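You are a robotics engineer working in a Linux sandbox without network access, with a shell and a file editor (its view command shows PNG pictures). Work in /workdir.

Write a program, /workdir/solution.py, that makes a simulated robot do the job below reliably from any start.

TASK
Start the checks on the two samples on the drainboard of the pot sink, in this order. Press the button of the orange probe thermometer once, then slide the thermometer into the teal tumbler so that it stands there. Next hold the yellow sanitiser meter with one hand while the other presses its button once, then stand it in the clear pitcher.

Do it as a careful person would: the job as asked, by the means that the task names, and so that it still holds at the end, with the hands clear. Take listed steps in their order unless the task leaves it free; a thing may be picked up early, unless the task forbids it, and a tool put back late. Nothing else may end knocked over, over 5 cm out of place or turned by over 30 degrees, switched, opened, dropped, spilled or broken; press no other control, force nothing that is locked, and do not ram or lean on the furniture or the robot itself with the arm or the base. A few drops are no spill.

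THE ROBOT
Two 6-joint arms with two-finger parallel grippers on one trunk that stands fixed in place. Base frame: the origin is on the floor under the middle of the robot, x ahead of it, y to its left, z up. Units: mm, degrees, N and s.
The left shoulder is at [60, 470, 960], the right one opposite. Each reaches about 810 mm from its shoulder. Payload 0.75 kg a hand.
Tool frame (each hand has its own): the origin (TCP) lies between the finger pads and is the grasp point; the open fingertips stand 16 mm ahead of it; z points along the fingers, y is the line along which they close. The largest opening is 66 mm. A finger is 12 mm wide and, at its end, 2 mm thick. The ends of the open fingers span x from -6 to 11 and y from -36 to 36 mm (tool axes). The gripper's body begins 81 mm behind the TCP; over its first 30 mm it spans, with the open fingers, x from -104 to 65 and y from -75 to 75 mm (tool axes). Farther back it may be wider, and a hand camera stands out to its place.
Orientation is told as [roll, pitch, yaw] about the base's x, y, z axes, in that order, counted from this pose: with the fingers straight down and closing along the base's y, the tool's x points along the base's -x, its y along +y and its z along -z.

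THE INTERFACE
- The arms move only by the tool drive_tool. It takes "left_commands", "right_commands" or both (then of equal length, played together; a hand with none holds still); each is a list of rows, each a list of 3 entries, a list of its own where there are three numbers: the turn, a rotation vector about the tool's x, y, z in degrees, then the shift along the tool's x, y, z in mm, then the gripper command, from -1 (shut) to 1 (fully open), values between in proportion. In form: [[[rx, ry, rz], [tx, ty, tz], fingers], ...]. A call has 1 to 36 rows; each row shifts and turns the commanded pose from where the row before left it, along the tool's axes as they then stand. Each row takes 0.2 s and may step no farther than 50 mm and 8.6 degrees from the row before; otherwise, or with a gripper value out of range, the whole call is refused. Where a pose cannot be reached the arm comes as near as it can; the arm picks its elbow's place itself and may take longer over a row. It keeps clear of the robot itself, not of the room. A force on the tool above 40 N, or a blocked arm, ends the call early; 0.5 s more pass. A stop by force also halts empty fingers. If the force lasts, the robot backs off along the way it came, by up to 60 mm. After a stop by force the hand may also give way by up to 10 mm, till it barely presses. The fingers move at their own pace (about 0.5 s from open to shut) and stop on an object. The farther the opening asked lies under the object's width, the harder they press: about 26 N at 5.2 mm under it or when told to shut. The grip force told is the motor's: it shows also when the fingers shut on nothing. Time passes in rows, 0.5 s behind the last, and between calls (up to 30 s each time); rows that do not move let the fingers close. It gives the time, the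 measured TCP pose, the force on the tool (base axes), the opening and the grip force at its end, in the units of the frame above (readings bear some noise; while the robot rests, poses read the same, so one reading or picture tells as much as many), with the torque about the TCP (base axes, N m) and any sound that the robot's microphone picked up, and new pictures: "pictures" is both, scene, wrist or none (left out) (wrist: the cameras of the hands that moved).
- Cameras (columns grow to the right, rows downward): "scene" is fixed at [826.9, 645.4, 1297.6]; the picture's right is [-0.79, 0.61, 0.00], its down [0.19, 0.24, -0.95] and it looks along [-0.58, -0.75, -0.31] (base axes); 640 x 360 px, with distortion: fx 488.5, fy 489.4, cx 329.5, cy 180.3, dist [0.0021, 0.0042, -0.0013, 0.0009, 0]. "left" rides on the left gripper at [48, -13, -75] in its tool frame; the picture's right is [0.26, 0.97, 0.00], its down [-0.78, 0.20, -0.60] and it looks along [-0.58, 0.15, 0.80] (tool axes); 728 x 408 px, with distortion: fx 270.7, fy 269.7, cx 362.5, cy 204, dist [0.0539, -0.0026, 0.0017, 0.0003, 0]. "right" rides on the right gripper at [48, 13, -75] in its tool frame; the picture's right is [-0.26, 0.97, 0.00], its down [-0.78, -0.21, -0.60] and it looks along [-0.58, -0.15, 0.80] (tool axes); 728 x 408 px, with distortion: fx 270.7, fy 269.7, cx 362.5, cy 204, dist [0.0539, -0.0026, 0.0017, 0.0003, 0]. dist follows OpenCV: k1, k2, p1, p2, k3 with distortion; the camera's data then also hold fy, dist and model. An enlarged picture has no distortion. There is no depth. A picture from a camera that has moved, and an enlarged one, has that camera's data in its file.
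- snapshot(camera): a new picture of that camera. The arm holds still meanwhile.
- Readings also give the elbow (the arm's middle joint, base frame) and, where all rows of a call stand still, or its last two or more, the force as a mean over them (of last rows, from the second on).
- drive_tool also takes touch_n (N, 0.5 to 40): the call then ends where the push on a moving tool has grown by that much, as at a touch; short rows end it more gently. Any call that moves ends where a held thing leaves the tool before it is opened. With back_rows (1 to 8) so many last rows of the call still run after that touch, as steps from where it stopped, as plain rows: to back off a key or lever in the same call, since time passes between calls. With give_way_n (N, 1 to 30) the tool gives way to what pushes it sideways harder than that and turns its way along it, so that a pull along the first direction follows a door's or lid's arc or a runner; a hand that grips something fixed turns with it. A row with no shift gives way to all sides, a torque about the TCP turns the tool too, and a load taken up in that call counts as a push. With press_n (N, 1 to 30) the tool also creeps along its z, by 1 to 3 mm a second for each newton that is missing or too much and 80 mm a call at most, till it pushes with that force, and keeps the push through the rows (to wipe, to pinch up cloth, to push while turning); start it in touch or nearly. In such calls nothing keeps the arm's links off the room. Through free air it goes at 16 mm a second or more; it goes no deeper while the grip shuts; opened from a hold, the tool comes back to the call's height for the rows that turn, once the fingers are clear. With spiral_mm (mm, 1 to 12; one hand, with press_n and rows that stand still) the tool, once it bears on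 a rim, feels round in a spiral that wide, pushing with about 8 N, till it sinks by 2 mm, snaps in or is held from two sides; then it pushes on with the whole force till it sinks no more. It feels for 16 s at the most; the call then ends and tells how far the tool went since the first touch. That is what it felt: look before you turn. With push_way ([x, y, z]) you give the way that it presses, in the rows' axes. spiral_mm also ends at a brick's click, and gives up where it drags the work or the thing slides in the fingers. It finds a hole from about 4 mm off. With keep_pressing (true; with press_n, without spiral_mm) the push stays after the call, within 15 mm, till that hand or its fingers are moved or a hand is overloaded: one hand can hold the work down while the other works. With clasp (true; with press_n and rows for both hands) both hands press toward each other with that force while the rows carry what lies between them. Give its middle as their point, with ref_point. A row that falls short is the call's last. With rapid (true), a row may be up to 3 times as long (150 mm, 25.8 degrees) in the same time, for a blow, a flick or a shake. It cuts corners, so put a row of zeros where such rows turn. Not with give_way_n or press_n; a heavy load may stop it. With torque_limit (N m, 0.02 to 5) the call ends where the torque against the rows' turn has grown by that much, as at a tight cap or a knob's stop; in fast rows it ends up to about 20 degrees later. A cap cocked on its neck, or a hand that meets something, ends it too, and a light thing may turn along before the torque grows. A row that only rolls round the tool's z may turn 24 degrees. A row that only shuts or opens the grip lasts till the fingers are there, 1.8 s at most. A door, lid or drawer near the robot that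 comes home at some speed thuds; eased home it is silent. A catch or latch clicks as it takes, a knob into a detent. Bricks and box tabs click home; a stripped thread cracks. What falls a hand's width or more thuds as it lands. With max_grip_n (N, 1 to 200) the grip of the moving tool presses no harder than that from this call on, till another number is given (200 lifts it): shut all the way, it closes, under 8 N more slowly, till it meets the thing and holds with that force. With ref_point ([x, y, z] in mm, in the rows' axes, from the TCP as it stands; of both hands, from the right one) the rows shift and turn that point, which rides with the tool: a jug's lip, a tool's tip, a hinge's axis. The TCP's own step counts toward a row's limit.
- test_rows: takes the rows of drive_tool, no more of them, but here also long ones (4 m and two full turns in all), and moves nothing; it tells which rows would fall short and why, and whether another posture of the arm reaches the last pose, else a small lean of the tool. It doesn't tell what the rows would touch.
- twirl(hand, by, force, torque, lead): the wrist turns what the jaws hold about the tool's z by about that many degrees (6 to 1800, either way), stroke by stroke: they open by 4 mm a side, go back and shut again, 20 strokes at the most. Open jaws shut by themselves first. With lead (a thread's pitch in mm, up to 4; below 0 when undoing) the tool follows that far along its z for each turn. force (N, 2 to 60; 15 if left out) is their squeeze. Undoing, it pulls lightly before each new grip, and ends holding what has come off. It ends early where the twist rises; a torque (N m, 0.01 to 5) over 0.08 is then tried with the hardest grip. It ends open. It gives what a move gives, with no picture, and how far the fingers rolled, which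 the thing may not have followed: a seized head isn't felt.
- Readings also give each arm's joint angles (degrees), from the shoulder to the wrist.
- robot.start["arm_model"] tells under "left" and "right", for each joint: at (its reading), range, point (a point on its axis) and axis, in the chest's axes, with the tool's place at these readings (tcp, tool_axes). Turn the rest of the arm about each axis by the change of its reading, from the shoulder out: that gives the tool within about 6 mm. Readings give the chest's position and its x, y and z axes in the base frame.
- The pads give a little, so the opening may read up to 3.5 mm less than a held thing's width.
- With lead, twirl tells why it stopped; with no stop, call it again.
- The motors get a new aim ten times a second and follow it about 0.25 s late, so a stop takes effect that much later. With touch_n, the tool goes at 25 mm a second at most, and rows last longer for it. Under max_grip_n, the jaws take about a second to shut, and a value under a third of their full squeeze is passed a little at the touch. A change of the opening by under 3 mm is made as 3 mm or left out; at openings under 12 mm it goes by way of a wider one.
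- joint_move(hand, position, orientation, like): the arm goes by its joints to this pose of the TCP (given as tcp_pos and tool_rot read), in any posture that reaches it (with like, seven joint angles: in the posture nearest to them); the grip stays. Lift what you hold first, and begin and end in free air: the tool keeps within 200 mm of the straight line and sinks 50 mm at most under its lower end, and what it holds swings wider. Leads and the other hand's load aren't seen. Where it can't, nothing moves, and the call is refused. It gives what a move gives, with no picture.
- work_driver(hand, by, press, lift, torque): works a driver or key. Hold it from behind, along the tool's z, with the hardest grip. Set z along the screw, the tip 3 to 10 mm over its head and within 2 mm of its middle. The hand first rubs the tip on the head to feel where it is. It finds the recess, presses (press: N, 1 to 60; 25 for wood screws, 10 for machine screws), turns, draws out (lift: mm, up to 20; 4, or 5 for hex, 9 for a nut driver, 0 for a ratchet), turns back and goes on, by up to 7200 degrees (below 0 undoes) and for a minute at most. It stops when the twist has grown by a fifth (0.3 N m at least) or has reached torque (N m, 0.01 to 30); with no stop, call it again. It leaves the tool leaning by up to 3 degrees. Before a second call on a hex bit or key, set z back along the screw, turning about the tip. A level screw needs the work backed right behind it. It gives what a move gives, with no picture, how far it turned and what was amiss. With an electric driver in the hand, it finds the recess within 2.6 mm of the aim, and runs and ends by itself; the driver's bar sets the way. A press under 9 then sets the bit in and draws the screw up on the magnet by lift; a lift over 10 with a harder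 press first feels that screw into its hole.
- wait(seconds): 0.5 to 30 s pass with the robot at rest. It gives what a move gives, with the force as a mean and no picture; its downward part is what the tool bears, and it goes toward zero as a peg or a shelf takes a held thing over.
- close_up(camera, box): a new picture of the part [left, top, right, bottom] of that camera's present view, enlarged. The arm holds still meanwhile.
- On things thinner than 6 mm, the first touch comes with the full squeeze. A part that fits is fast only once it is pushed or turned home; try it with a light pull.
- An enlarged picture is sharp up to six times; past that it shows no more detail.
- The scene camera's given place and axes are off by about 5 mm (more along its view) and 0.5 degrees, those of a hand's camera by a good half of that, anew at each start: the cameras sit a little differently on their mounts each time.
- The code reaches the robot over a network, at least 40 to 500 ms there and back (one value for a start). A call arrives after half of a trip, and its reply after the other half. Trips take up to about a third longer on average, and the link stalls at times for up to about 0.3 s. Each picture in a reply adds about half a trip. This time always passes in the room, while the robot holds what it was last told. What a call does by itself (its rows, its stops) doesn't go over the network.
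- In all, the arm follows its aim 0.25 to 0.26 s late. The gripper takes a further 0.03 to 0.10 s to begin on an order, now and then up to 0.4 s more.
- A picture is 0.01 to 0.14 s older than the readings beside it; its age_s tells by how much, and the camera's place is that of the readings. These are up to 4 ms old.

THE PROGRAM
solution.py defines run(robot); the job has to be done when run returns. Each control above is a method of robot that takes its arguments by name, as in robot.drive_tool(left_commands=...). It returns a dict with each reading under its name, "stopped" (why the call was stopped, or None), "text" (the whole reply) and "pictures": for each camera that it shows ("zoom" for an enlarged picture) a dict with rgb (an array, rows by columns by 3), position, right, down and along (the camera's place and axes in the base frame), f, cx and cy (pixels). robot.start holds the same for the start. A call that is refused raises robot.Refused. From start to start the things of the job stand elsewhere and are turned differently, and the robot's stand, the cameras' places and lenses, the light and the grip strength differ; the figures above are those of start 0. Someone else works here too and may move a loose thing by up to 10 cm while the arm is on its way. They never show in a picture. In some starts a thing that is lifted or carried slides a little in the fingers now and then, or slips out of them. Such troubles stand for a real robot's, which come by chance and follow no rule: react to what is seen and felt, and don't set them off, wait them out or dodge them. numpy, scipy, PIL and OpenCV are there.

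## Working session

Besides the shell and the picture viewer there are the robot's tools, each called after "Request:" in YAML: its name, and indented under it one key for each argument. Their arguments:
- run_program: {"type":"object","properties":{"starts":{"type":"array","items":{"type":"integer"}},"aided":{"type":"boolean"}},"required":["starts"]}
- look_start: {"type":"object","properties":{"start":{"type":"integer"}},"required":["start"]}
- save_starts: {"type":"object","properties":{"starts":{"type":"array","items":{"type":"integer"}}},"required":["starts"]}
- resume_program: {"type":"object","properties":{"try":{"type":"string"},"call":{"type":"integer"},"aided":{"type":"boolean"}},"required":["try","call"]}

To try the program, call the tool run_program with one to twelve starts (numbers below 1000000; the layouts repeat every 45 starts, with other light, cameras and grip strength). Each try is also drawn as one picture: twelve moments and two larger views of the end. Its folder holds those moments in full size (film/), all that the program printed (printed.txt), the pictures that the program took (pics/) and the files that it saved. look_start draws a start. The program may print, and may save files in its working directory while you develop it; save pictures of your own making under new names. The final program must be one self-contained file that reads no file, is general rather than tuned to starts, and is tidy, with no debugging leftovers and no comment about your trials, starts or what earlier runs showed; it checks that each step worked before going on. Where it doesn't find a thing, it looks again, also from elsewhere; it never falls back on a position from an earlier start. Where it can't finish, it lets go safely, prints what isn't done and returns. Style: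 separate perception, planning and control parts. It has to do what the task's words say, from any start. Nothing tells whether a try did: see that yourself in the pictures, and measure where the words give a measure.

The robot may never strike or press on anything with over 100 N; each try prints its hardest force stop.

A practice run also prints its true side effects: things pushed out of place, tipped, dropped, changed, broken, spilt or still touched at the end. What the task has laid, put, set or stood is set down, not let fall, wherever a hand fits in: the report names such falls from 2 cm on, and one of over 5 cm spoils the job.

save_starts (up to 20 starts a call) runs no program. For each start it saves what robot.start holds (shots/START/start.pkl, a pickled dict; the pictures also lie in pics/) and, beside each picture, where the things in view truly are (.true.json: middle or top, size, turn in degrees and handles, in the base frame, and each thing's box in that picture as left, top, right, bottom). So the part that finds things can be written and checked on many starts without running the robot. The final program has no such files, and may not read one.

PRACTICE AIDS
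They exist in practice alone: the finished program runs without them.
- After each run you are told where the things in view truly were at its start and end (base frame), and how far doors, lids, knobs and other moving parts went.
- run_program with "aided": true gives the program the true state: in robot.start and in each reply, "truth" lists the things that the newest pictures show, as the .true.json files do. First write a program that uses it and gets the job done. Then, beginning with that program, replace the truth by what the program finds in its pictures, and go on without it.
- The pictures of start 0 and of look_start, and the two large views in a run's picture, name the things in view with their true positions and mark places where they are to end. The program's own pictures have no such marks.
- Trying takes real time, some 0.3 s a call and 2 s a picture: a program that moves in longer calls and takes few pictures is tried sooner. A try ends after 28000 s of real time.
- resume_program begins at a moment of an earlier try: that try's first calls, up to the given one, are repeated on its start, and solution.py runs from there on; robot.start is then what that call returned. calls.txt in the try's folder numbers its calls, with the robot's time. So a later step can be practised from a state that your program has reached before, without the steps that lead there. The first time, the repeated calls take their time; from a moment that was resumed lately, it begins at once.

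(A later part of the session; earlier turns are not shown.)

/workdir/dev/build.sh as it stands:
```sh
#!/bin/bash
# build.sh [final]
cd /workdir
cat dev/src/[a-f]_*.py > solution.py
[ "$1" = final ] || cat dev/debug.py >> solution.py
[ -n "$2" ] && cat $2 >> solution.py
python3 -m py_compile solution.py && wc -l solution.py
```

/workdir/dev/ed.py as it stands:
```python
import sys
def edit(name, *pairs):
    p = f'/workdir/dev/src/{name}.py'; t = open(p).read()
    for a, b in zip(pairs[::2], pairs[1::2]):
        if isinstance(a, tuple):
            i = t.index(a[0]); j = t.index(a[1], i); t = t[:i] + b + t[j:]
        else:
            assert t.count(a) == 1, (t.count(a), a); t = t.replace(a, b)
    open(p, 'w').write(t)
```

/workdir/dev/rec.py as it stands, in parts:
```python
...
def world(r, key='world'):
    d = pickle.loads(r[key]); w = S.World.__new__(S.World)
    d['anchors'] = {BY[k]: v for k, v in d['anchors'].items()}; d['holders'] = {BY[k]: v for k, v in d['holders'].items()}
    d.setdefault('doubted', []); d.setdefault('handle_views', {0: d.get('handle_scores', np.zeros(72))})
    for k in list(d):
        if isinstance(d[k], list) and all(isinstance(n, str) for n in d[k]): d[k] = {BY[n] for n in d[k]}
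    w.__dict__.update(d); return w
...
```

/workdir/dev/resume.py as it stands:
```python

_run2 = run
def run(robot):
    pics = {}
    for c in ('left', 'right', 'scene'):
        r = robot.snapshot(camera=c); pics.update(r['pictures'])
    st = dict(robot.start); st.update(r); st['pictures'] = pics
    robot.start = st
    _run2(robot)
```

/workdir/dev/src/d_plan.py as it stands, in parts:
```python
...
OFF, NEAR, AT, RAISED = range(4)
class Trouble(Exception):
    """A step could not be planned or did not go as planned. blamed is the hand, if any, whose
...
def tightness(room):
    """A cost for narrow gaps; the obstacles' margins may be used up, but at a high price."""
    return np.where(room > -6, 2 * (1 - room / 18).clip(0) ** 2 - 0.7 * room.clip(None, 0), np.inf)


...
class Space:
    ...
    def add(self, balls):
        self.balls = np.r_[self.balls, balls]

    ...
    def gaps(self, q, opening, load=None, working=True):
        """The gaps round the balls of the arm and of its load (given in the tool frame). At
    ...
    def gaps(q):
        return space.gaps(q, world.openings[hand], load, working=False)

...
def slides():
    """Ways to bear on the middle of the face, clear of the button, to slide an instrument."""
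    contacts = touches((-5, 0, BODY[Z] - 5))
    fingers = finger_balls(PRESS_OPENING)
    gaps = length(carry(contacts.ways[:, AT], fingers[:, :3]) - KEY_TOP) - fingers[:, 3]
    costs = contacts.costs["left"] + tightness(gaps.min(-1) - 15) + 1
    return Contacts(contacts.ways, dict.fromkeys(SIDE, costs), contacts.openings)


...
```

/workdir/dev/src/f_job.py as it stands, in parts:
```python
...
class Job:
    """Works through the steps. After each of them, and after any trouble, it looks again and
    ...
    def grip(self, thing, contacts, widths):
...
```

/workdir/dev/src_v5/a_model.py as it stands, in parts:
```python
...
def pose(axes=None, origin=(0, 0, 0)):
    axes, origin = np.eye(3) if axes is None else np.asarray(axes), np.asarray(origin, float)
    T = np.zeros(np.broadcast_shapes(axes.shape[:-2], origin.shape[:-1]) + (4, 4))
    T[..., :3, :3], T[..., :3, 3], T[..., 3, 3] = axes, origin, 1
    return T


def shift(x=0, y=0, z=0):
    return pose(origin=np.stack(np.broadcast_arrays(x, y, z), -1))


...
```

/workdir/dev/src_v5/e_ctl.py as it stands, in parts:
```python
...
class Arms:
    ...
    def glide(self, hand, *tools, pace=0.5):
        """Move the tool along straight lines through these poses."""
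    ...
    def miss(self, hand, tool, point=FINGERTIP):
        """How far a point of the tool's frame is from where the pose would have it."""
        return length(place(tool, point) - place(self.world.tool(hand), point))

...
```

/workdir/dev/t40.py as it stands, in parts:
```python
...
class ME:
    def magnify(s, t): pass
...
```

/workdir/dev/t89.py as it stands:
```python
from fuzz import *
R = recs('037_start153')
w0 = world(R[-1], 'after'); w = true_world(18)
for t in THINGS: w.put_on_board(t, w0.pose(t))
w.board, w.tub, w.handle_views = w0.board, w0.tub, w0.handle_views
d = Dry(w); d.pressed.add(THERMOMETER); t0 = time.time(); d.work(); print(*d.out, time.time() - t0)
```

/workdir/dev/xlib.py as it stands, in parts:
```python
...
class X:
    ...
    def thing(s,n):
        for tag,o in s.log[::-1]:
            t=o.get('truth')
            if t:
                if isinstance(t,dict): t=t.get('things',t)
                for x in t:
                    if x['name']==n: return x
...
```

```bash
cd /workdir/dev; cat > /tmp/e.py <<'E'
from ed import edit
edit('f_job', '''        if hand is None:
            raise Trouble(f"no hand gets at the {thing.name}")
''', '''        if hand is None:
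            self.eyes.magnify(thing)
            raise Trouble(f"no hand gets at the {thing.name}")
''', '''            arms.glide(hand, world.pose(thing) @ way[AT])
        else:
''', '''            arms.bear_on(hand, world.pose(thing) @ way[AT])
        else:
''')
edit('e_ctl', '''    def pause(self, hand):
''', '''    def bear_on(self, hand, tool):
        """Come down on a surface that lies a little short of this pose."""
        self.glide(hand, tool)
        if self.miss(hand, tool) > 6:
            self.glide(hand, tool)

    def pause(self, hand):
''')
E
PYTHONPATH=. python3 /tmp/e.py; ./build.sh debug dev/resume.py
```

```text
2246 solution.py
```

Request:
resume_program:
  try: "037_start153"
  call: 54
  aided: true

```text
start 153: the program ran to its end; ended at 668 s after 264 calls; force stops 0; side effects: none; picture: runs/041_start153/film.png
truly, at the start (base frame, mm): probe thermometer on key middle [697.0, 239.0, 922.0], slid to -0.0 (shut 0.0, open 4.0); probe thermometer middle [633.0, 172.0, 904.0], turned -44.0 degrees; teal cup top [356.0, 272.0, 897.0], turned -171.0 degrees; sanitiser meter middle [460.0, 192.0, 904.0], turned 180.0 degrees; sanitiser meter on key middle [460.0, 95.0, 922.0], slid to -0.0 (shut 0.0, open 4.0); pitcher sink top [391.0, -20.0, 897.0], turned -85.0 degrees; tumbler middle [356.0, 272.0, 956.0], turned -171.0 degrees; pitcher middle [394.0, -52.0, 977.0], turned -85.0 degrees
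truly, at the end (base frame, mm): probe thermometer on key middle [376.0, 287.0, 1103.0], slid to -0.0 (shut 0.0, open 4.0); probe thermometer middle [367.0, 280.0, 1009.0], turned -44.0 degrees; teal cup top [356.0, 272.0, 897.0], turned -171.0 degrees; sanitiser meter middle [379.0, -24.0, 1004.0], turned 105.0 degrees; sanitiser meter on key middle [348.0, -34.0, 1097.0], slid to -0.0 (shut 0.0, open 4.0); tumbler middle [356.0, 272.0, 956.0], turned -171.0 degrees; pitcher middle [393.0, -52.0, 977.0], turned -85.0 degrees
truly, parts that move: probe thermometer on key slides from 0 (shut) to 4 (open) mm: -0 at the start, -0 to 4 on the way, -0 at the end; sanitiser meter on key slides from 0 (shut) to 4 (open) mm: -0 at the start, -0 to 2.5 on the way, -0 at the end
Trouble: the thermometer did not follow the left hand
Trouble: the thermometer did not follow the left hand
Trouble: the thermometer is not where it was
Trouble: the thermometer did not follow the left hand
Trouble: the thermometer is not where it was
```

```bash
cd /workdir/dev; awk '/stand thermometer/{f=1} f' ../runs/041_start153/dev.txt | grep -v "see scene [tmp][uei]\|park\|next_step\|locate\|travel\|choose None\|settled" | cut -c1-150 | sed -n '1,100p'
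```

```text
[42 177] stand thermometer tumbler
[42 177]   choose left 4.1 tip[ -5.4 -10.   -2.8] b-0 s11 w70 B-90
[42 177]   choose left 4.3 tip[ -4.6 -10.   -2.8] b-0 s-11 w70 A-90
[42 177]   choose left 5.0 tip[ -3.3 -10.1  -2.5] b-15 s34 w40 B-90
[42 177]   choose left 5.4 tip[-7.4 -9.5 -2.4] b-0 s-30 w30 A-90
[42 177]   choose left 6.1 tip[-7.4 -9.5 -2.4] b0 s30 w-30 B-90
[42 177]   choose left 6.2 tip[-2.6 -9.5 -2.4] b0 s-30 w-30 A-90
[42 177]   choose left 4.1 tip[ -5.4 -10.   -2.8] b-0 s11 w70 B-90
[42 177] drag thermometer
[42 177]   choose left 4.1 tip[ -5.4 -10.   -2.8] b-0 s11 w70 B-90
[43 182]   drive l 2 [ 278.1  351.4 1210.6] q [ 14 -26  89  18 101 -36] F 14 w 1.2   
[44 189]   drive l 32 [690.5 193.8 991.7] q [23 39 59  6 31 15] F 25 w 1.2   
[45 189]   see left thermometer True  (q0.86 d[-1  3  0  2  0  0] ok) err [13.  -3.3 -0. ] [12.1 -3.8  0. ]
[46 191]   drive l 7 [699.9 193.1 948.8] q [22 43 59  7 27 14] F 7 w 1.2   
[47 191]   see left thermometer True  (q0.73 d[0 1 0 0 0 0] ok) err [12.7 -3.1 -0. ] [11.9 -3.6  0. ]
[48 193]   drive l 6 [723.9 180.6 930.2] q [23 52 47  5 30 16] F 32 w 1.2   
[49 194]   drive l 2 [726.7 180.6 925.5] q [23 52 47  5 29 16] F 6 w 1.0   
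[50 195]   drive l 2 [728.2 181.8 925.3] q [23 52 48  6 28 15] F 18 w 1.0   
[51 201]   drive l 25 [611.7  98.2 918.5] q [ 38  39  73 -35  21  63] F 24 w 1.2   
[52 204]   drive l 12 [575.6 111.8 982.3] q [ 39  28  80 -31  26  59] F 9 w 1.2   
[53 204]   see left thermometer True  (q0.86 d[ 0  0 -1  2 -1  0] ok) (q0.86 d[ 0  0 -1  2 -1  0] ok) err [17. -1.  0.] [19.5 -3.  -0. ]
[53 204] TROUBLE the thermometer did not follow the left hand
[54 211]   drive l 31 [ 280.5  349.9 1210.6] q [ 14 -26  89  18 100 -36] F 15 w 1.2   
[55 212]   drive l 2 [ 279.   349.7 1210.5] q [ 14 -26  89  18 100 -36] F 7 w 66.0   
[56 212]   see scene thermometer True  (q0.86 d[-6  1 -2  2  0 -2] ok) err [17. -1.  0.] [19.5 -3.  -0. ]
[56 212] stand thermometer tumbler
[56 212]   choose left 4.5 tip[ -4.6 -10.   -2.8] b-0 s-11 w70 A-90
[56 212]   choose left 5.7 tip[-7.4 -9.5 -2.4] b-0 s-30 w30 A-90
[56 212]   choose left 5.7 tip[-2.6 -9.5 -2.4] b-0 s30 w30 B-90
[56 212]   choose left 6.2 tip[-7.4 -9.5 -2.4] b0 s30 w-30 B-90
[56 212]   choose left 6.5 tip[-2.6 -9.5 -2.4] b0 s-30 w-30 A-90
[56 212]   choose left 7.3 tip[ -5.4 -10.   -2.8] b-0 s11 w70 B-90
[56 212]   choose left 4.5 tip[ -4.6 -10.   -2.8] b-0 s-11 w70 A-90
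[56 212] drag thermometer
[56 212]   choose left 4.5 tip[ -4.6 -10.   -2.8] b-0 s-11 w70 A-90
[57 216]   drive l 2 [ 278.7  349.8 1210.2] q [ 14 -26  89  18 100 -36] F 13 w 1.2   
[58 223]   drive l 32 [694.7 193.2 989.6] q [ 24  40  57   0  32 -18] F 27 w 1.2   
[59 223]   see left thermometer True  (q0.91 d[-5  6  0  4  0 -2] ok) err [12.3 -3.4 -0. ] [12.7 -4.5 -0. ]
[60 224]   drive l 4 [691.7 193.3 998.3] q [ 23  39  57   4  32 -22] F 30 w 1.2   
[61 226]   drive l 7 [699.5 191.3 950. ] q [ 23  43  59   5  27 -24] F 10 w 1.2   
[62 226]   see left thermometer True  (q0.70 d[0 1 1 0 0 0] ok) err [12.1 -3.2  0. ] [12.4 -4.2  0. ]
[63 228]   drive l 6 [724.1 178.6 929.9] q [ 23  52  46   3  31 -22] F 34 w 1.2   
[64 230]   drive l 2 [726.7 180.2 925.4] q [ 23  52  48   4  28 -23] F 11 w 1.2   
[65 235]   drive l 25 [611.3  95.3 920.9] q [ 38  39  73 -35  21  24] F 23 w 1.2   
[66 238]   drive l 12 [575.4 109.4 985. ] q [ 39  27  80 -31  25  20] F 9 w 1.2   
[67 238]   see left thermometer True  (q0.85 d[ 0  0 -3  0 -1  0] ok) (q0.85 d[ 0  0 -3  0 -1  0] ok) err [19.8 -1.6  0. ] [25.2 -4.8 -0.1]
[67 238] TROUBLE the thermometer did not follow the left hand
[68 246]   drive l 31 [ 275.9  352.3 1210.8] q [ 14 -26  89  18 101 -36] F 15 w 1.2   
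[69 247]   drive l 2 [ 274.9  352.7 1210.3] q [ 14 -26  89  19 101 -36] F 12 w 65.5   
[70 247]   see scene thermometer True  (q0.86 d[-7  5 -2  2  0 -3] ok) err [19.8 -1.6  0. ] [25.2 -4.8 -0.1]
[70 247] stand thermometer tumbler
[70 247]   choose left 6.0 tip[-2.6 -9.5 -2.4] b-0 s30 w30 B-90
[70 247]   choose left 6.4 tip[-7.4 -9.5 -2.4] b0 s30 w-30 B-90
[70 247]   choose left 6.7 tip[-2.6 -9.5 -2.4] b0 s-30 w-30 A-90
[70 247]   choose left 7.6 tip[-6.8 -8.3 -1.6] b0 s-34 w10 A-90
[70 247]   choose left 6.0 tip[-2.6 -9.5 -2.4] b-0 s30 w30 B-90
[70 247] drag thermometer
[70 247]   choose left 6.0 tip[-2.6 -9.5 -2.4] b-0 s30 w30 B-90
[71 250]   drive l 2 [ 274.8  352.7 1209.9] q [ 14 -26  89  19 101 -36] F 12 w 2.9   
[72 257]   drive l 32 [699.4 196.2 988.7] q [24 41 55 -2 33 65] F 28 w 2.9   
[73 257]   see left thermometer True  (q0.89 d[-4 10  0  2 -2 -3] ok) err [12.3 -3.7  0. ] [15.1 -5.8 -0.1]
[74 258]   drive l 4 [693.7 198.3 997.1] q [23 39 57  1 32 60] F 30 w 2.9   
[75 260]   drive l 7 [700.6 198.9 946.7] q [23 43 60  0 27 61] F 6 w 2.9   
[76 260]   see left thermometer True  (q0.95 d[ 0  0  2 -1  1 -2] ok) err [12.4 -4.   0. ] [14.4 -5.7 -0. ]
[77 262]   drive l 6 [725.6 184.3 928.1] q [23 52 47  2 31 59] F 33 w 2.9   
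[78 264]   drive l 2 [727.2 184.6 929.5] q [23 52 46  3 31 58] F 31 w 2.9   
[79 265]   drive l 2 [728.7 187.2 924.1] q [23 52 48  2 28 59] F 12 w 2.6   
[80 270]   drive l 25 [613.1 102.3 920.2] q [ 38  39  73 -38  21 106] F 23 w 2.9   
[81 273]   drive l 12 [576.8 115.4 983.9] q [ 39  27  81 -33  26 101] F 9 w 2.9   
[82 273]   see left thermometer False  err [-94.6 -81.9   0. ] [-91.6 -83.7   0. ]
[82 273]   choose right 1.6 tip[-160.     1.    -3.9] b-41 s15 w0 B
[82 273]   choose left 2.7 tip[-6.  -3.6  9.3] b-0 s26 w50 A
[82 273] drag thermometer
[82 273]   choose right 1.6 tip[-160.     1.    -3.9] b-41 s15 w0 B
[83 282]   drive l 36 [ 299.8  347.4 1203.3] q [ 16 -24  88  16  97 -30] F 12 w 2.9   
[84 283]   drive l 4 [ 277.7  351.4 1210.7] q [ 14 -26  89  18 101 -36] F 13 w 2.9   
[85 285]   drive l 2 [ 277.   351.2 1210.2] q [ 14 -26  89  18 101 -36] F 8 w 66.0   
[86 286]   drive r 2 [ 286.7 -350.3 1207.2] q [ 15 -26  90  16  97 -36] F 3 w 54.0   
[87 292]   drive r 28 [ 541.5 -103.9  979.9] q [ 27  38  58  38  66 -46] F 22 w 54.0   
[88 292]   see right thermometer True  (q0.82 d[0 0 6 0 0 0] ok) (q0.82 d[0 0 6 0 0 0] ok) err [14.  15.1  0. ] [15.4 14.1  0. ]
[88 292] TROUBLE the thermometer is not where it was
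[89 299]   drive r 28 [ 287.5 -348.8 1204.8] q [ 15 -26  90  16  98 -37] F 12 w 54.0   
[90 300]   drive r 2 [ 287.5 -350.2 1203.7] q [ 16 -26  90  16  98 -37] F 14 w 66.0   
[91 300]   see scene thermometer True  (q0.85 d[-21 -10  -3   2   0  -1] ok) err [14.  15.1  0. ] [15.4 14.1  0. ]
[91 300] stand thermometer tumbler
[91 300]   choose left 3.8 tip[ -3.3 -10.1  -2.5] b-15 s34 w40 B-90
[91 300] drag thermometer
[91 300]   choose left 3.8 tip[ -3.3 -10.1  -2.5] b-15 s34 w40 B-90
[92 303]   drive l 2 [ 275.7  351.4 1210.3] q [ 14 -26  89  18 101 -36] F 8 w 2.2   
[93 310]   drive l 36 [678.1 196.3 993.9] q [ 29  38  60 -28  36  77] F 24 w 2.2   
[94 310]   see left thermometer True  (q0.89 d[-20  -2   3   3   4  -4] ok) err [14.3 -0.7 -0. ] [12.9 -0.4  0.1]
[95 312]   drive l 3 [675.4 182.6 994.1] q [ 29  39  58 -26  37  75] F 24 w 2.2   
[96 314]   drive l 7 [685.8 180.5 952.4] q [ 29  42  60 -30  31  79] F 9 w 2.2   
[97 314]   see left thermometer True  (q0.82 d[-1  0  0  0  0  1] ok) err [13.4 -1.2 -0. ] [13.1 -1.4  0. ]
[98 316]   drive l 6 [712.6 174.1 927.7] q [ 29  52  47 -28  35  77] F 32 w 2.2   
[99 317]   drive l 2 [715.2 174.  924.7] q [ 28  52  48 -29  33  78] F 12 w 1.9   
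[100 318]   drive l 2 [715.5 174.  924.4] q [ 29  52  48 -30  33  78] F 19 w 1.9   
[101 324]   drive l 26 [568.9 179.6 923.4] q [ 38  27  95 -72  27 130] F 19 w 2.2   
[102 327]   drive l 12 [529.4 185.4 985. ] q [ 41  16  99 -58  32 116] F 10 w 2.2   
[103 327]   see left thermometer True  (q0.81 d[ 0  0 -5  2  1  0] ok) (q0.81 d[ 0  0 -5  2  1  0] ok) err [26.2 -5.1 -0. ] [24.2 -4.6 -0. ]
```

```bash
cd /workdir/dev; grep -h -A14 "] drag " ../runs/0{27_start19,27_start31,28_start34,30_start55,32_start100,32_start99,35_start124,36_start145,37_start158,38_start169}/dev.txt | grep "drive" | awk '$0 ~ / w [0-3]\./' | grep -E "drive . 2 .* 9[23][0-9]\." | cut -c1-100 | head; sed -i 's/touches((-5, 0, BODY\[Z\] - 5))/touches((-5, 0, BODY[Z] - 10))/' src/d_plan.py; grep -n "BODY\[Z\] - 10" -B3 -A6 src/d_plan.py
```

```text
[37 68]   drive l 2 [638.   99.6 935.7] q [ 37  47  51 -22  43 -11] F 12 w 1.8   
[42 66]   drive l 2 [612.5 117.6 929.4] q [ 40  44  56 -32  50  75] F 11 w 2.0   
[39 82]   drive l 2 [560.6  69.2 937.8] q [ 46  38  67 -38  43  13] F 13 w 1.5   
[60 123]   drive r 2 [556.3  -6.5 932.3] q [ 47  45  55 -21  41  50] F 10 w 1.6   
[38 71]   drive l 2 [611.7 115.9 929.3] q [ 40  44  56 -32  50  75] F 11 w 1.0   
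[38 66]   drive l 2 [559.2  70.8 932.1] q [ 42  42  56 -13  53 -62] F 22 w 1.7   
[37 76]   drive l 2 [611.7 116.  929. ] q [ 40  44  55 -32  51  76] F 15 w 1.2   
266-
267-def slides():
268-    """Ways to bear on the middle of the face, clear of the button, to slide an instrument."""
269:    contacts = touches((-5, 0, BODY[Z] - 10))
270-    fingers = finger_balls(PRESS_OPENING)
271-    gaps = length(carry(contacts.ways[:, AT], fingers[:, :3]) - KEY_TOP) - fingers[:, 3]
272-    costs = contacts.costs["left"] + tightness(gaps.min(-1) - 15) + 1
273-    return Contacts(contacts.ways, dict.fromkeys(SIDE, costs), contacts.openings)
274-
275-
```

```bash
cd /workdir/dev; sed -i 's/touches((-5, 0, BODY\[Z\] - 10))/touches((-5, 0, BODY[Z] - 5))/' src/d_plan.py; cat > /tmp/e.py <<'E'
from ed import edit
edit('f_job', '''            arms.bear_on(hand, world.pose(thing) @ way[AT])
        else:
            hand, way = self.grip(thing, holds, self.PROBE_WIDTHS)
''', '''            arms.glide(hand, world.pose(thing) @ way[AT])
            bearing = shift(z=-self.SLIDE_DEPTH)
        else:
            hand, way = self.grip(thing, holds, self.PROBE_WIDTHS)
            bearing = np.eye(4)
''', '''        arms.glide(hand, *(path @ way[AT]))
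''', '''        arms.glide(hand, *(bearing @ np.r_[[start], path] @ way[AT]))
''', '''    DETOUR_COSTS = (2.5, 4.0, 6.0, 9.0)
''', '''    DETOUR_COSTS = (2.5, 4.0, 6.0, 9.0)
    SLIDE_DEPTH = 6.0
''')
edit('e_ctl', '''    def bear_on(self, hand, tool):
        """Come down on a surface that lies a little short of this pose."""
        self.glide(hand, tool)
        if self.miss(hand, tool) > 6:
            self.glide(hand, tool)

''', '')
E
PYTHONPATH=. python3 /tmp/e.py
cat > resume2.py <<'E'

Job.press = lambda s, th: s.pressed.add(th)
_drag0 = Job.drag
class _Stop(Exception): pass
def _drag1(s, *a):
    try: _drag0(s, *a)
    finally:
        _ST['k'] = _ST.get('k', 0) + 1
        if _ST['k'] >= 2: s.ROUNDS = 0; raise _Stop()
Job.drag = _drag1
_run2 = run
def run(robot):
    pics = {}
    for c in ('left', 'right', 'scene'):
        r = robot.snapshot(camera=c); pics.update(r['pictures'])
    st = dict(robot.start); st.update(r); st['pictures'] = pics
    robot.start = st
    try: _run2(robot)
    except _Stop: pass
E
./build.sh debug dev/resume2.py
```

```text
2253 solution.py
```

Request:
resume_program:
  try: "037_start153"
  call: 54
  aided: true

```text
start 153: the program ran to its end; ended at 211 s after 54 calls; force stops 0; side effects: none; picture: runs/042_start153/film.png
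truly, at the start (base frame, mm): probe thermometer on key middle [697.0, 239.0, 922.0], slid to -0.0 (shut 0.0, open 4.0); probe thermometer middle [633.0, 172.0, 904.0], turned -44.0 degrees; teal cup top [356.0, 272.0, 897.0], turned -171.0 degrees; sanitiser meter middle [460.0, 192.0, 904.0], turned 180.0 degrees; sanitiser meter on key middle [460.0, 95.0, 922.0], slid to -0.0 (shut 0.0, open 4.0); pitcher sink top [391.0, -20.0, 897.0], turned -85.0 degrees; tumbler middle [356.0, 272.0, 956.0], turned -171.0 degrees; pitcher middle [394.0, -52.0, 977.0], turned -85.0 degrees
truly, at the end (base frame, mm): probe thermometer on key middle [740.0, 204.0, 922.0], slid to -0.0 (shut 0.0, open 4.0); probe thermometer middle [701.0, 120.0, 904.0], turned -25.0 degrees; teal cup top [356.0, 272.0, 897.0], turned -171.0 degrees; sanitiser meter middle [460.0, 192.0, 904.0], turned 180.0 degrees; sanitiser meter on key middle [460.0, 95.0, 922.0], slid to -0.0 (shut 0.0, open 4.0); pitcher middle [394.0, -52.0, 977.0], turned -85.0 degrees; tumbler middle [356.0, 272.0, 956.0], turned -171.0 degrees; round tub middle [880.0, 280.0, 947.0], turned -90.0 degrees
truly, parts that move: probe thermometer on key slides from 0 (shut) to 4 (open) mm: -0 at the start, -0 to -0 on the way, -0 at the end; sanitiser meter on key slides from 0 (shut) to 4 (open) mm: -0 at the start, -0 to -0 on the way, -0 at the end
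Trouble: the thermometer did not follow the left hand
Trouble: no hand gets at the thermometer
```

```bash
cd /workdir/dev; awk '/stand thermometer/{f=1} f' ../runs/042_start153/dev.txt | grep -v "see scene [tmp][uei]\|park\|next_step\|locate\|travel\|choose\|settled" | cut -c1-150 | sed -n '1,40p'
```

```text
[25 146] stand thermometer tumbler
[25 146] drag thermometer
[26 151]   drive l 2 [ 280.6  354.6 1206.6] q [ 14 -27  90  18  99 -36] F 3 w 2.4   
[27 158]   drive l 31 [695.8 202.1 994.2] q [ 17  42  54  34  38 -80] F 25 w 2.4   
[28 158]   see left thermometer True  (q0.91 d[-9 -2  1  1  1 -2] ok) err [13.8 -4.6 -0.1] [12.7 -4.1  0. ]
[29 159]   drive l 2 [694.3 195.5 997.8] q [ 18  42  53  34  40 -80] F 28 w 2.4   
[30 161]   drive l 7 [702.5 190.3 954.9] q [ 18  46  54  38  35 -85] F 9 w 2.4   
[31 161]   see left thermometer True  (q0.81 d[1 2 3 1 0 0] ok) err [13.1 -4.5 -0.1] [12.1 -4.   0.1]
[32 163]   drive l 6 [722.6 175.7 935.2] q [ 19  54  42  33  38 -79] F 34 w 2.4   
[33 164]   drive l 3 [724.3 173.6 929.6] q [ 19  55  42  34  37 -80] F 8 w 2.4   
[34 172]   drive l 35 [575.6 317.2 925.8] q [   6   20  108   88   30 -146] F 18 w 2.4   
[35 175]   drive l 12 [545.1 340.8 989.2] q [   3    8  111   71   34 -129] F 10 w 2.4   
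[36 175]   see left thermometer True  (q0.86 d[ 0  0 -2  4  0  0] ok) (q0.86 d[ 0  0 -2  4  0  0] ok) err [ 35.8 -19.6  -0. ] [ 37.7 -20.9   0. ]
[36 175] TROUBLE the thermometer did not follow the left hand
[37 181]   drive l 26 [ 279.9  353.3 1207.8] q [ 14 -26  89  18 100 -35] F 10 w 2.4   
[38 183]   drive l 2 [ 279.7  353.6 1208.2] q [ 14 -26  89  18 101 -35] F 3 w 66.0   
[39 183]   see scene thermometer True  (q0.85 d[ 3 25 -2  2  0 -1] ok) err [ 35.8 -19.6  -0. ] [ 37.7 -20.9   0. ]
[39 183] stand thermometer tumbler
[39 183] pick_up thermometer
[40 183]   see scene thermometer True  (q0.86 d[ 5 28  0  2  0 -1] ok) err [12.8 -3.7 -0. ] [12.8 -4.1 -0. ]
[40 183] TROUBLE no hand gets at the thermometer
[41 183]   see scene thermometer True  (q0.85 d[-2 -4 -2  2  0  1] ok) err [12.8 -3.7 -0. ] [12.8 -4.1 -0. ]
[41 183] stand thermometer tumbler
[41 183] drag thermometer
[42 189]   drive l 2 [ 279.7  353.7 1208. ] q [ 14 -26  89  18 101 -35] F 3 w 1.2   
[43 196]   drive l 31 [693.5 192.7 991.2] q [23 40 57  5 33 16] F 25 w 1.2   
[44 196]   see left thermometer True  (q0.86 d[0 4 2 2 0 0] ok) err [11.9 -3.2 -0. ] [12.1 -3.8  0. ]
[45 198]   drive l 7 [700.2 192.3 950.3] q [23 43 59  5 27 16] F 9 w 1.2   
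[46 198]   see left thermometer True  (q0.76 d[0 1 1 0 0 0] ok) err [11.6 -3.   0. ] [11.7 -3.5  0. ]
[47 200]   drive l 6 [725.1 180.9 930.5] q [23 52 46  5 31 16] F 32 w 1.2   
[48 201]   drive l 2 [726.2 179.8 925.4] q [23 52 48  6 28 16] F 14 w 1.0   
[49 207]   drive l 27 [611.4  96.2 914.8] q [ 38  40  73 -36  20  64] F 24 w 1.2   
[50 210]   drive l 12 [575.5 109.  979.7] q [ 39  28  80 -30  25  58] F 9 w 1.2   
[51 210]   see left thermometer True  (q0.90 d[ 0  0 -1  2 -1  0] ok) (q0.90 d[ 0  0 -1  2 -1  0] ok) err [14.7 -2.6  0. ] [16.6 -3.3 -0. ]
[51 210] TROUBLE the thermometer did not follow the left hand
[51 210] Traceback (most recent call last):
  File "solution.py", line 2240, in _drag1
    try: _drag0(s, *a)
         ~~~~~~^^^^^^^
  File "solution.py", line 2185, in g
```

```bash
cd /workdir/dev; awk '/^\[103 /{f=1} f' ../runs/041_start153/dev.txt | grep -v "see scene [tmp][uei]\|park\|next_step\|locate\|travel\|choose None\|settled" | cut -c1-150 | sed -n '1,50p'; sed -n 105,160p src/a_model.py
```

```text
[103 327]   see left thermometer True  (q0.81 d[ 0  0 -5  2  1  0] ok) (q0.81 d[ 0  0 -5  2  1  0] ok) err [26.2 -5.1 -0. ] [24.2 -4.6 -0. ]
[103 327] TROUBLE the thermometer did not follow the left hand
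[104 335]   drive l 36 [ 346.1  364.9 1194.6] q [ 18 -23  90   3  86 -14] F 8 w 2.2   
[105 338]   drive l 9 [ 276.9  351.8 1208.7] q [ 15 -26  89  17 101 -35] F 8 w 2.2   
[106 339]   drive l 2 [ 276.4  352.2 1210.1] q [ 15 -26  89  17 101 -36] F 9 w 65.5   
[107 339]   see scene thermometer True  (q0.85 d[-6  6 -4  2  0  2] ok) err [26.2 -5.1 -0. ] [24.2 -4.6 -0. ]
[107 339] stand thermometer tumbler
[107 339]   choose left 5.7 tip[-7.4 -9.5 -2.4] b-0 s-30 w30 A-90
[107 339]   choose left 6.2 tip[-7.4 -9.5 -2.4] b0 s30 w-30 B-90
[107 339]   choose left 6.5 tip[-2.6 -9.5 -2.4] b0 s-30 w-30 A-90
[107 339]   choose left 7.1 tip[-2.8 -8.3 -1.1] b-15 s36 w1 B-90
[107 339]   choose left 7.5 tip[ -5.4 -10.   -2.8] b-0 s11 w70 B-90
[107 339]   choose left 7.7 tip[ -4.6 -10.   -2.8] b-0 s-11 w70 A-90
[107 339]   choose left 5.7 tip[-7.4 -9.5 -2.4] b-0 s-30 w30 A-90
[107 339] drag thermometer
[107 339]   choose left 5.7 tip[-7.4 -9.5 -2.4] b-0 s-30 w30 A-90
[108 342]   drive l 2 [ 276.2  352.  1210.6] q [ 15 -26  89  17 101 -36] F 4 w 2.4   
[109 349]   drive l 32 [685.  174.3 990.7] q [ 25  40  57   5  32 -65] F 27 w 2.4   
[110 349]   see left thermometer True  (q0.90 d[-5 12 -2  1  1  0] ok) err [15.  -3.8 -0. ] [14.  -3.8  0. ]
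[111 351]   drive l 4 [675.8 175.4 996.3] q [ 25  37  61   4  30 -62] F 29 w 2.4   
[112 353]   drive l 7 [683.7 174.1 944.9] q [ 25  42  62   4  25 -62] F 9 w 2.4   
[113 353]   see left thermometer True  (q0.64 d[2 2 3 1 0 1] ok) err [14.5 -2.7 -0. ] [14.2 -3.   0. ]
[114 355]   drive l 6 [708.  161.9 928.8] q [ 25  50  50   3  29 -60] F 31 w 2.4   
[115 356]   drive l 2 [711.8 163.4 923.6] q [ 25  50  51   3  27 -61] F 13 w 1.9   
[116 358]   drive l 2 [711.7 163.4 922.9] q [ 25  50  51   3  26 -61] F 7 w 1.2   
[117 361]   drive l 15 [623.3 108.3 917.4] q [ 35  40  72 -28  20 -25] F 25 w 2.4   
[118 364]   drive l 12 [587.  122.1 980.6] q [ 36  28  79 -23  25 -30] F 9 w 2.4   
[119 364]   see left thermometer False  err [-47.5 -43.7   0. ] [-45.8 -44.    0. ]
[119 364]   choose right 1.9 tip[-160.     1.    -3.9] b-41 s15 w0 B
[119 364]   choose left 2.6 tip[-6.  -3.6  9.3] b-0 s26 w50 A
[119 364] drag thermometer
[119 364]   choose right 1.9 tip[-160.     1.    -3.9] b-41 s15 w0 B
[120 372]   drive l 30 [ 279.2  353.  1208.9] q [ 14 -26  89  18 101 -35] F 13 w 2.4   
[121 374]   drive l 2 [ 277.6  352.9 1208.9] q [ 14 -26  89  18 101 -35] F 9 w 65.8   
[122 375]   drive r 2 [ 284.6 -351.  1204.9] q [ 15 -27  90  16  98 -37] F 8 w 54.0   
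[123 381]   drive r 29 [548.4 -74.9 981.8] q [ 29  42  50  36  66 -41] F 25 w 54.0   
[124 381]   see right thermometer True  (q0.82 d[ 66 -36  -1  -1   1  -1] NO) (q0.82 d[ 0  0 -2 -1  1  0] ok) (q0.82 d[ 0  0 -2 -1  1  0] ok) err [15.
[124 381] TROUBLE the thermometer is not where it was
[125 388]   drive r 30 [ 286.2 -348.2 1206.8] q [ 16 -26  89  16  98 -37] F 13 w 54.0   
[126 390]   drive r 2 [ 285.9 -349.  1206.6] q [ 16 -26  90  16  98 -37] F 14 w 66.0   
[127 390]   see scene thermometer True  (q0.85 d[-6 -3 -2  3  0  0] ok) err [15.   1.2 -0. ] [15.5  1.6 -0. ]
[127 390] stand thermometer tumbler
[127 390]   choose left 3.8 tip[-4.  -3.6  9.3] b0 s26 w-50 A
[127 390] drag thermometer
[127 390]   choose left 3.8 tip[-4.  -3.6  9.3] b0 s26 w-50 A
[128 393]   drive l 2 [ 276.6  353.4 1208.6] q [ 14 -26  89  18 101 -35] F 8 w 2.9   
[129 401]   drive l 36 [ 650.2  164.5 1003. ] q [  27   40   49    1   52 -137] F 26 w 2.9   
[130 402]   drive l 1 [652.6 162.3 998.1] q [  27   41   48    0   52 -138] F 29 w 2.9   
[131 402]   see left thermometer True  (q0.94 d[-4  2  0  1  1 -1] ok) err [12.7 -0.4 -0. ] [12.9  0.1  0. ]
[132 404]   drive l 7 [657.5 159.2 955.2] q [  27   43   53    1   45 -139] F 11 w 2.9   


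def jacobian(function, size, step=0.02):
    return np.stack([(function(e) - function(-e)) / (2 * step) for e in np.eye(size) * step], -1)


# --- The robot ---

SIDE = {"left": 1, "right": -1}
OTHER = {"left": "right", "right": "left"}
UPPER_ARM, FOREARM, HAND_LENGTH = (60.0, 0.0, 300.0), 300.0, 200.0
MAX_OPENING = 66.0
FINGERTIP = (3.7, 0.0, 16.0)


def shoulder(hand):
    return np.array([60.0, 470.0 * SIDE[hand], 960.0])


def arm_frames(hand, q):
    """The frames of the elbow and the tool at the joint angles q."""
    q, side = np.asarray(q, float), SIDE[hand]
    elbow = (shift(*shoulder(hand)) @ turn(Z, -side * q[..., 0]) @ turn(Y, q[..., 1])
             @ shift(*UPPER_ARM) @ turn(Y, q[..., 2]))
    tool = (elbow @ shift(z=FOREARM) @ turn(Z, -side * q[..., 3]) @ turn(Y, q[..., 4])
            @ turn(Z, -side * q[..., 5]) @ shift(z=HAND_LENGTH))
    return elbow, tool


def tool_pose(hand, q):
    return arm_frames(hand, q)[1]


def joint_angles(hand, tool):
    """The joint angles for a tool pose, with elbow up and wrist bent down; NaN out of reach."""
    wrist = place(tool, (0, 0, -HAND_LENGTH)) - shoulder(hand)
    upper, crook = length(UPPER_ARM), np.arctan2(UPPER_ARM[X], UPPER_ARM[Z])
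    cosine = (length(wrist) ** 2 - upper ** 2 - FOREARM ** 2) / (2 * upper * FOREARM)
    bend = np.arccos(np.where(abs(cosine) <= 1, cosine, np.nan))
    swing = np.arctan2(wrist[..., Y], wrist[..., X])
    lean = (np.arctan2(length(wrist[..., :2]), wrist[..., Z])
            - np.arctan2(FOREARM * np.sin(bend), upper + FOREARM * np.cos(bend)))
    M = turn(Y, -np.degrees(lean + bend)) @ turn(Z, -np.degrees(swing)) @ tool
    side = SIDE[hand]
    return np.degrees(np.stack([
        -side * swing, lean - crook, bend + crook,
        -side * np.arctan2(M[..., 1, 2], M[..., 0, 2]), np.arccos(np.clip(M[..., 2, 2], -1, 1)),
        -side * np.arctan2(M[..., 2, 1], -M[..., 2, 0])], -1))


def camera_mount(hand):
    """A hand's camera in its tool frame, as built: axes right, down, along."""
    side = SIDE[hand]
    axes = np.array([[0.256 * side, 0.967, 0.0], [-0.776, 0.206 * side, -0.596],
                     [-0.577, 0.153 * side, 0.803]]).T
    return pose(Rotation.from_matrix(axes).as_matrix(), (48.3, -13.0 * side, -75.0))
```

```bash
cd /workdir/dev; cat > /tmp/e.py <<'E'
from ed import edit
edit('f_job', '''            bearing = shift(z=-self.SLIDE_DEPTH)
''', '', '''            bearing = np.eye(4)
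''', '', '''        arms.glide(hand, *(bearing @ np.r_[[start], path] @ way[AT]))
''', '''        arms.glide(hand, *(path @ way[AT]))
''', '''    SLIDE_DEPTH = 6.0
''', '')
edit('d_plan', '''    """Ways to bear on the middle of the face, clear of the button, to slide an instrument."""
''', '''    """Ways to bear on the middle of the face, clear of the button, to slide an instrument.
    Fingers that lie flatter than 45 degrees get little grip on it."""
''', '''    costs = contacts.costs["left"] + tightness(gaps.min(-1) - 15) + 1
''', '''    flat = contacts.ways[:, AT, Z, Z] > -np.sqrt(0.5)
    costs = contacts.costs["left"] + tightness(gaps.min(-1) - 15) + 1 + 6 * flat
''')
E
PYTHONPATH=. python3 /tmp/e.py; python3 t89.py | cut -c1-200; grep -c . fuzz2.txt; grep FAIL fuzz2.txt | cut -c1-250;  grep '!' fuzz2.txt | cut -c1-250 | head; echo; grep -o "SLIDE [lr][0-9.]* t[0-9]*" fuzz2.txt | awk '{print $3}' | sort | uniq -c; grep "SLIDE [lr][0-9.]* t55" fuzz2.txt | cut -d' ' -f1 | tr '\n' ' '
```

```text
SLIDE l10.1 t55 j46 >(617,76,64) DRAG r1.4 -135/-41/15B >(554,87,79) G l2.0 10/40/8A j50 I0.0 | G l5.5 -8/-0/-8A >(471,338,-165) G l3.0 10/-20/0A M(411,158,-140)z95r-0 P r2.5 t55 M(471,-7,-119)z270r-4
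420

      3 t0
     13 t15
      7 t30
     11 t43
      2 t55
381 548 
```

```bash
cd /workdir/dev; ./build.sh debug
```

```text
2233 solution.py
```

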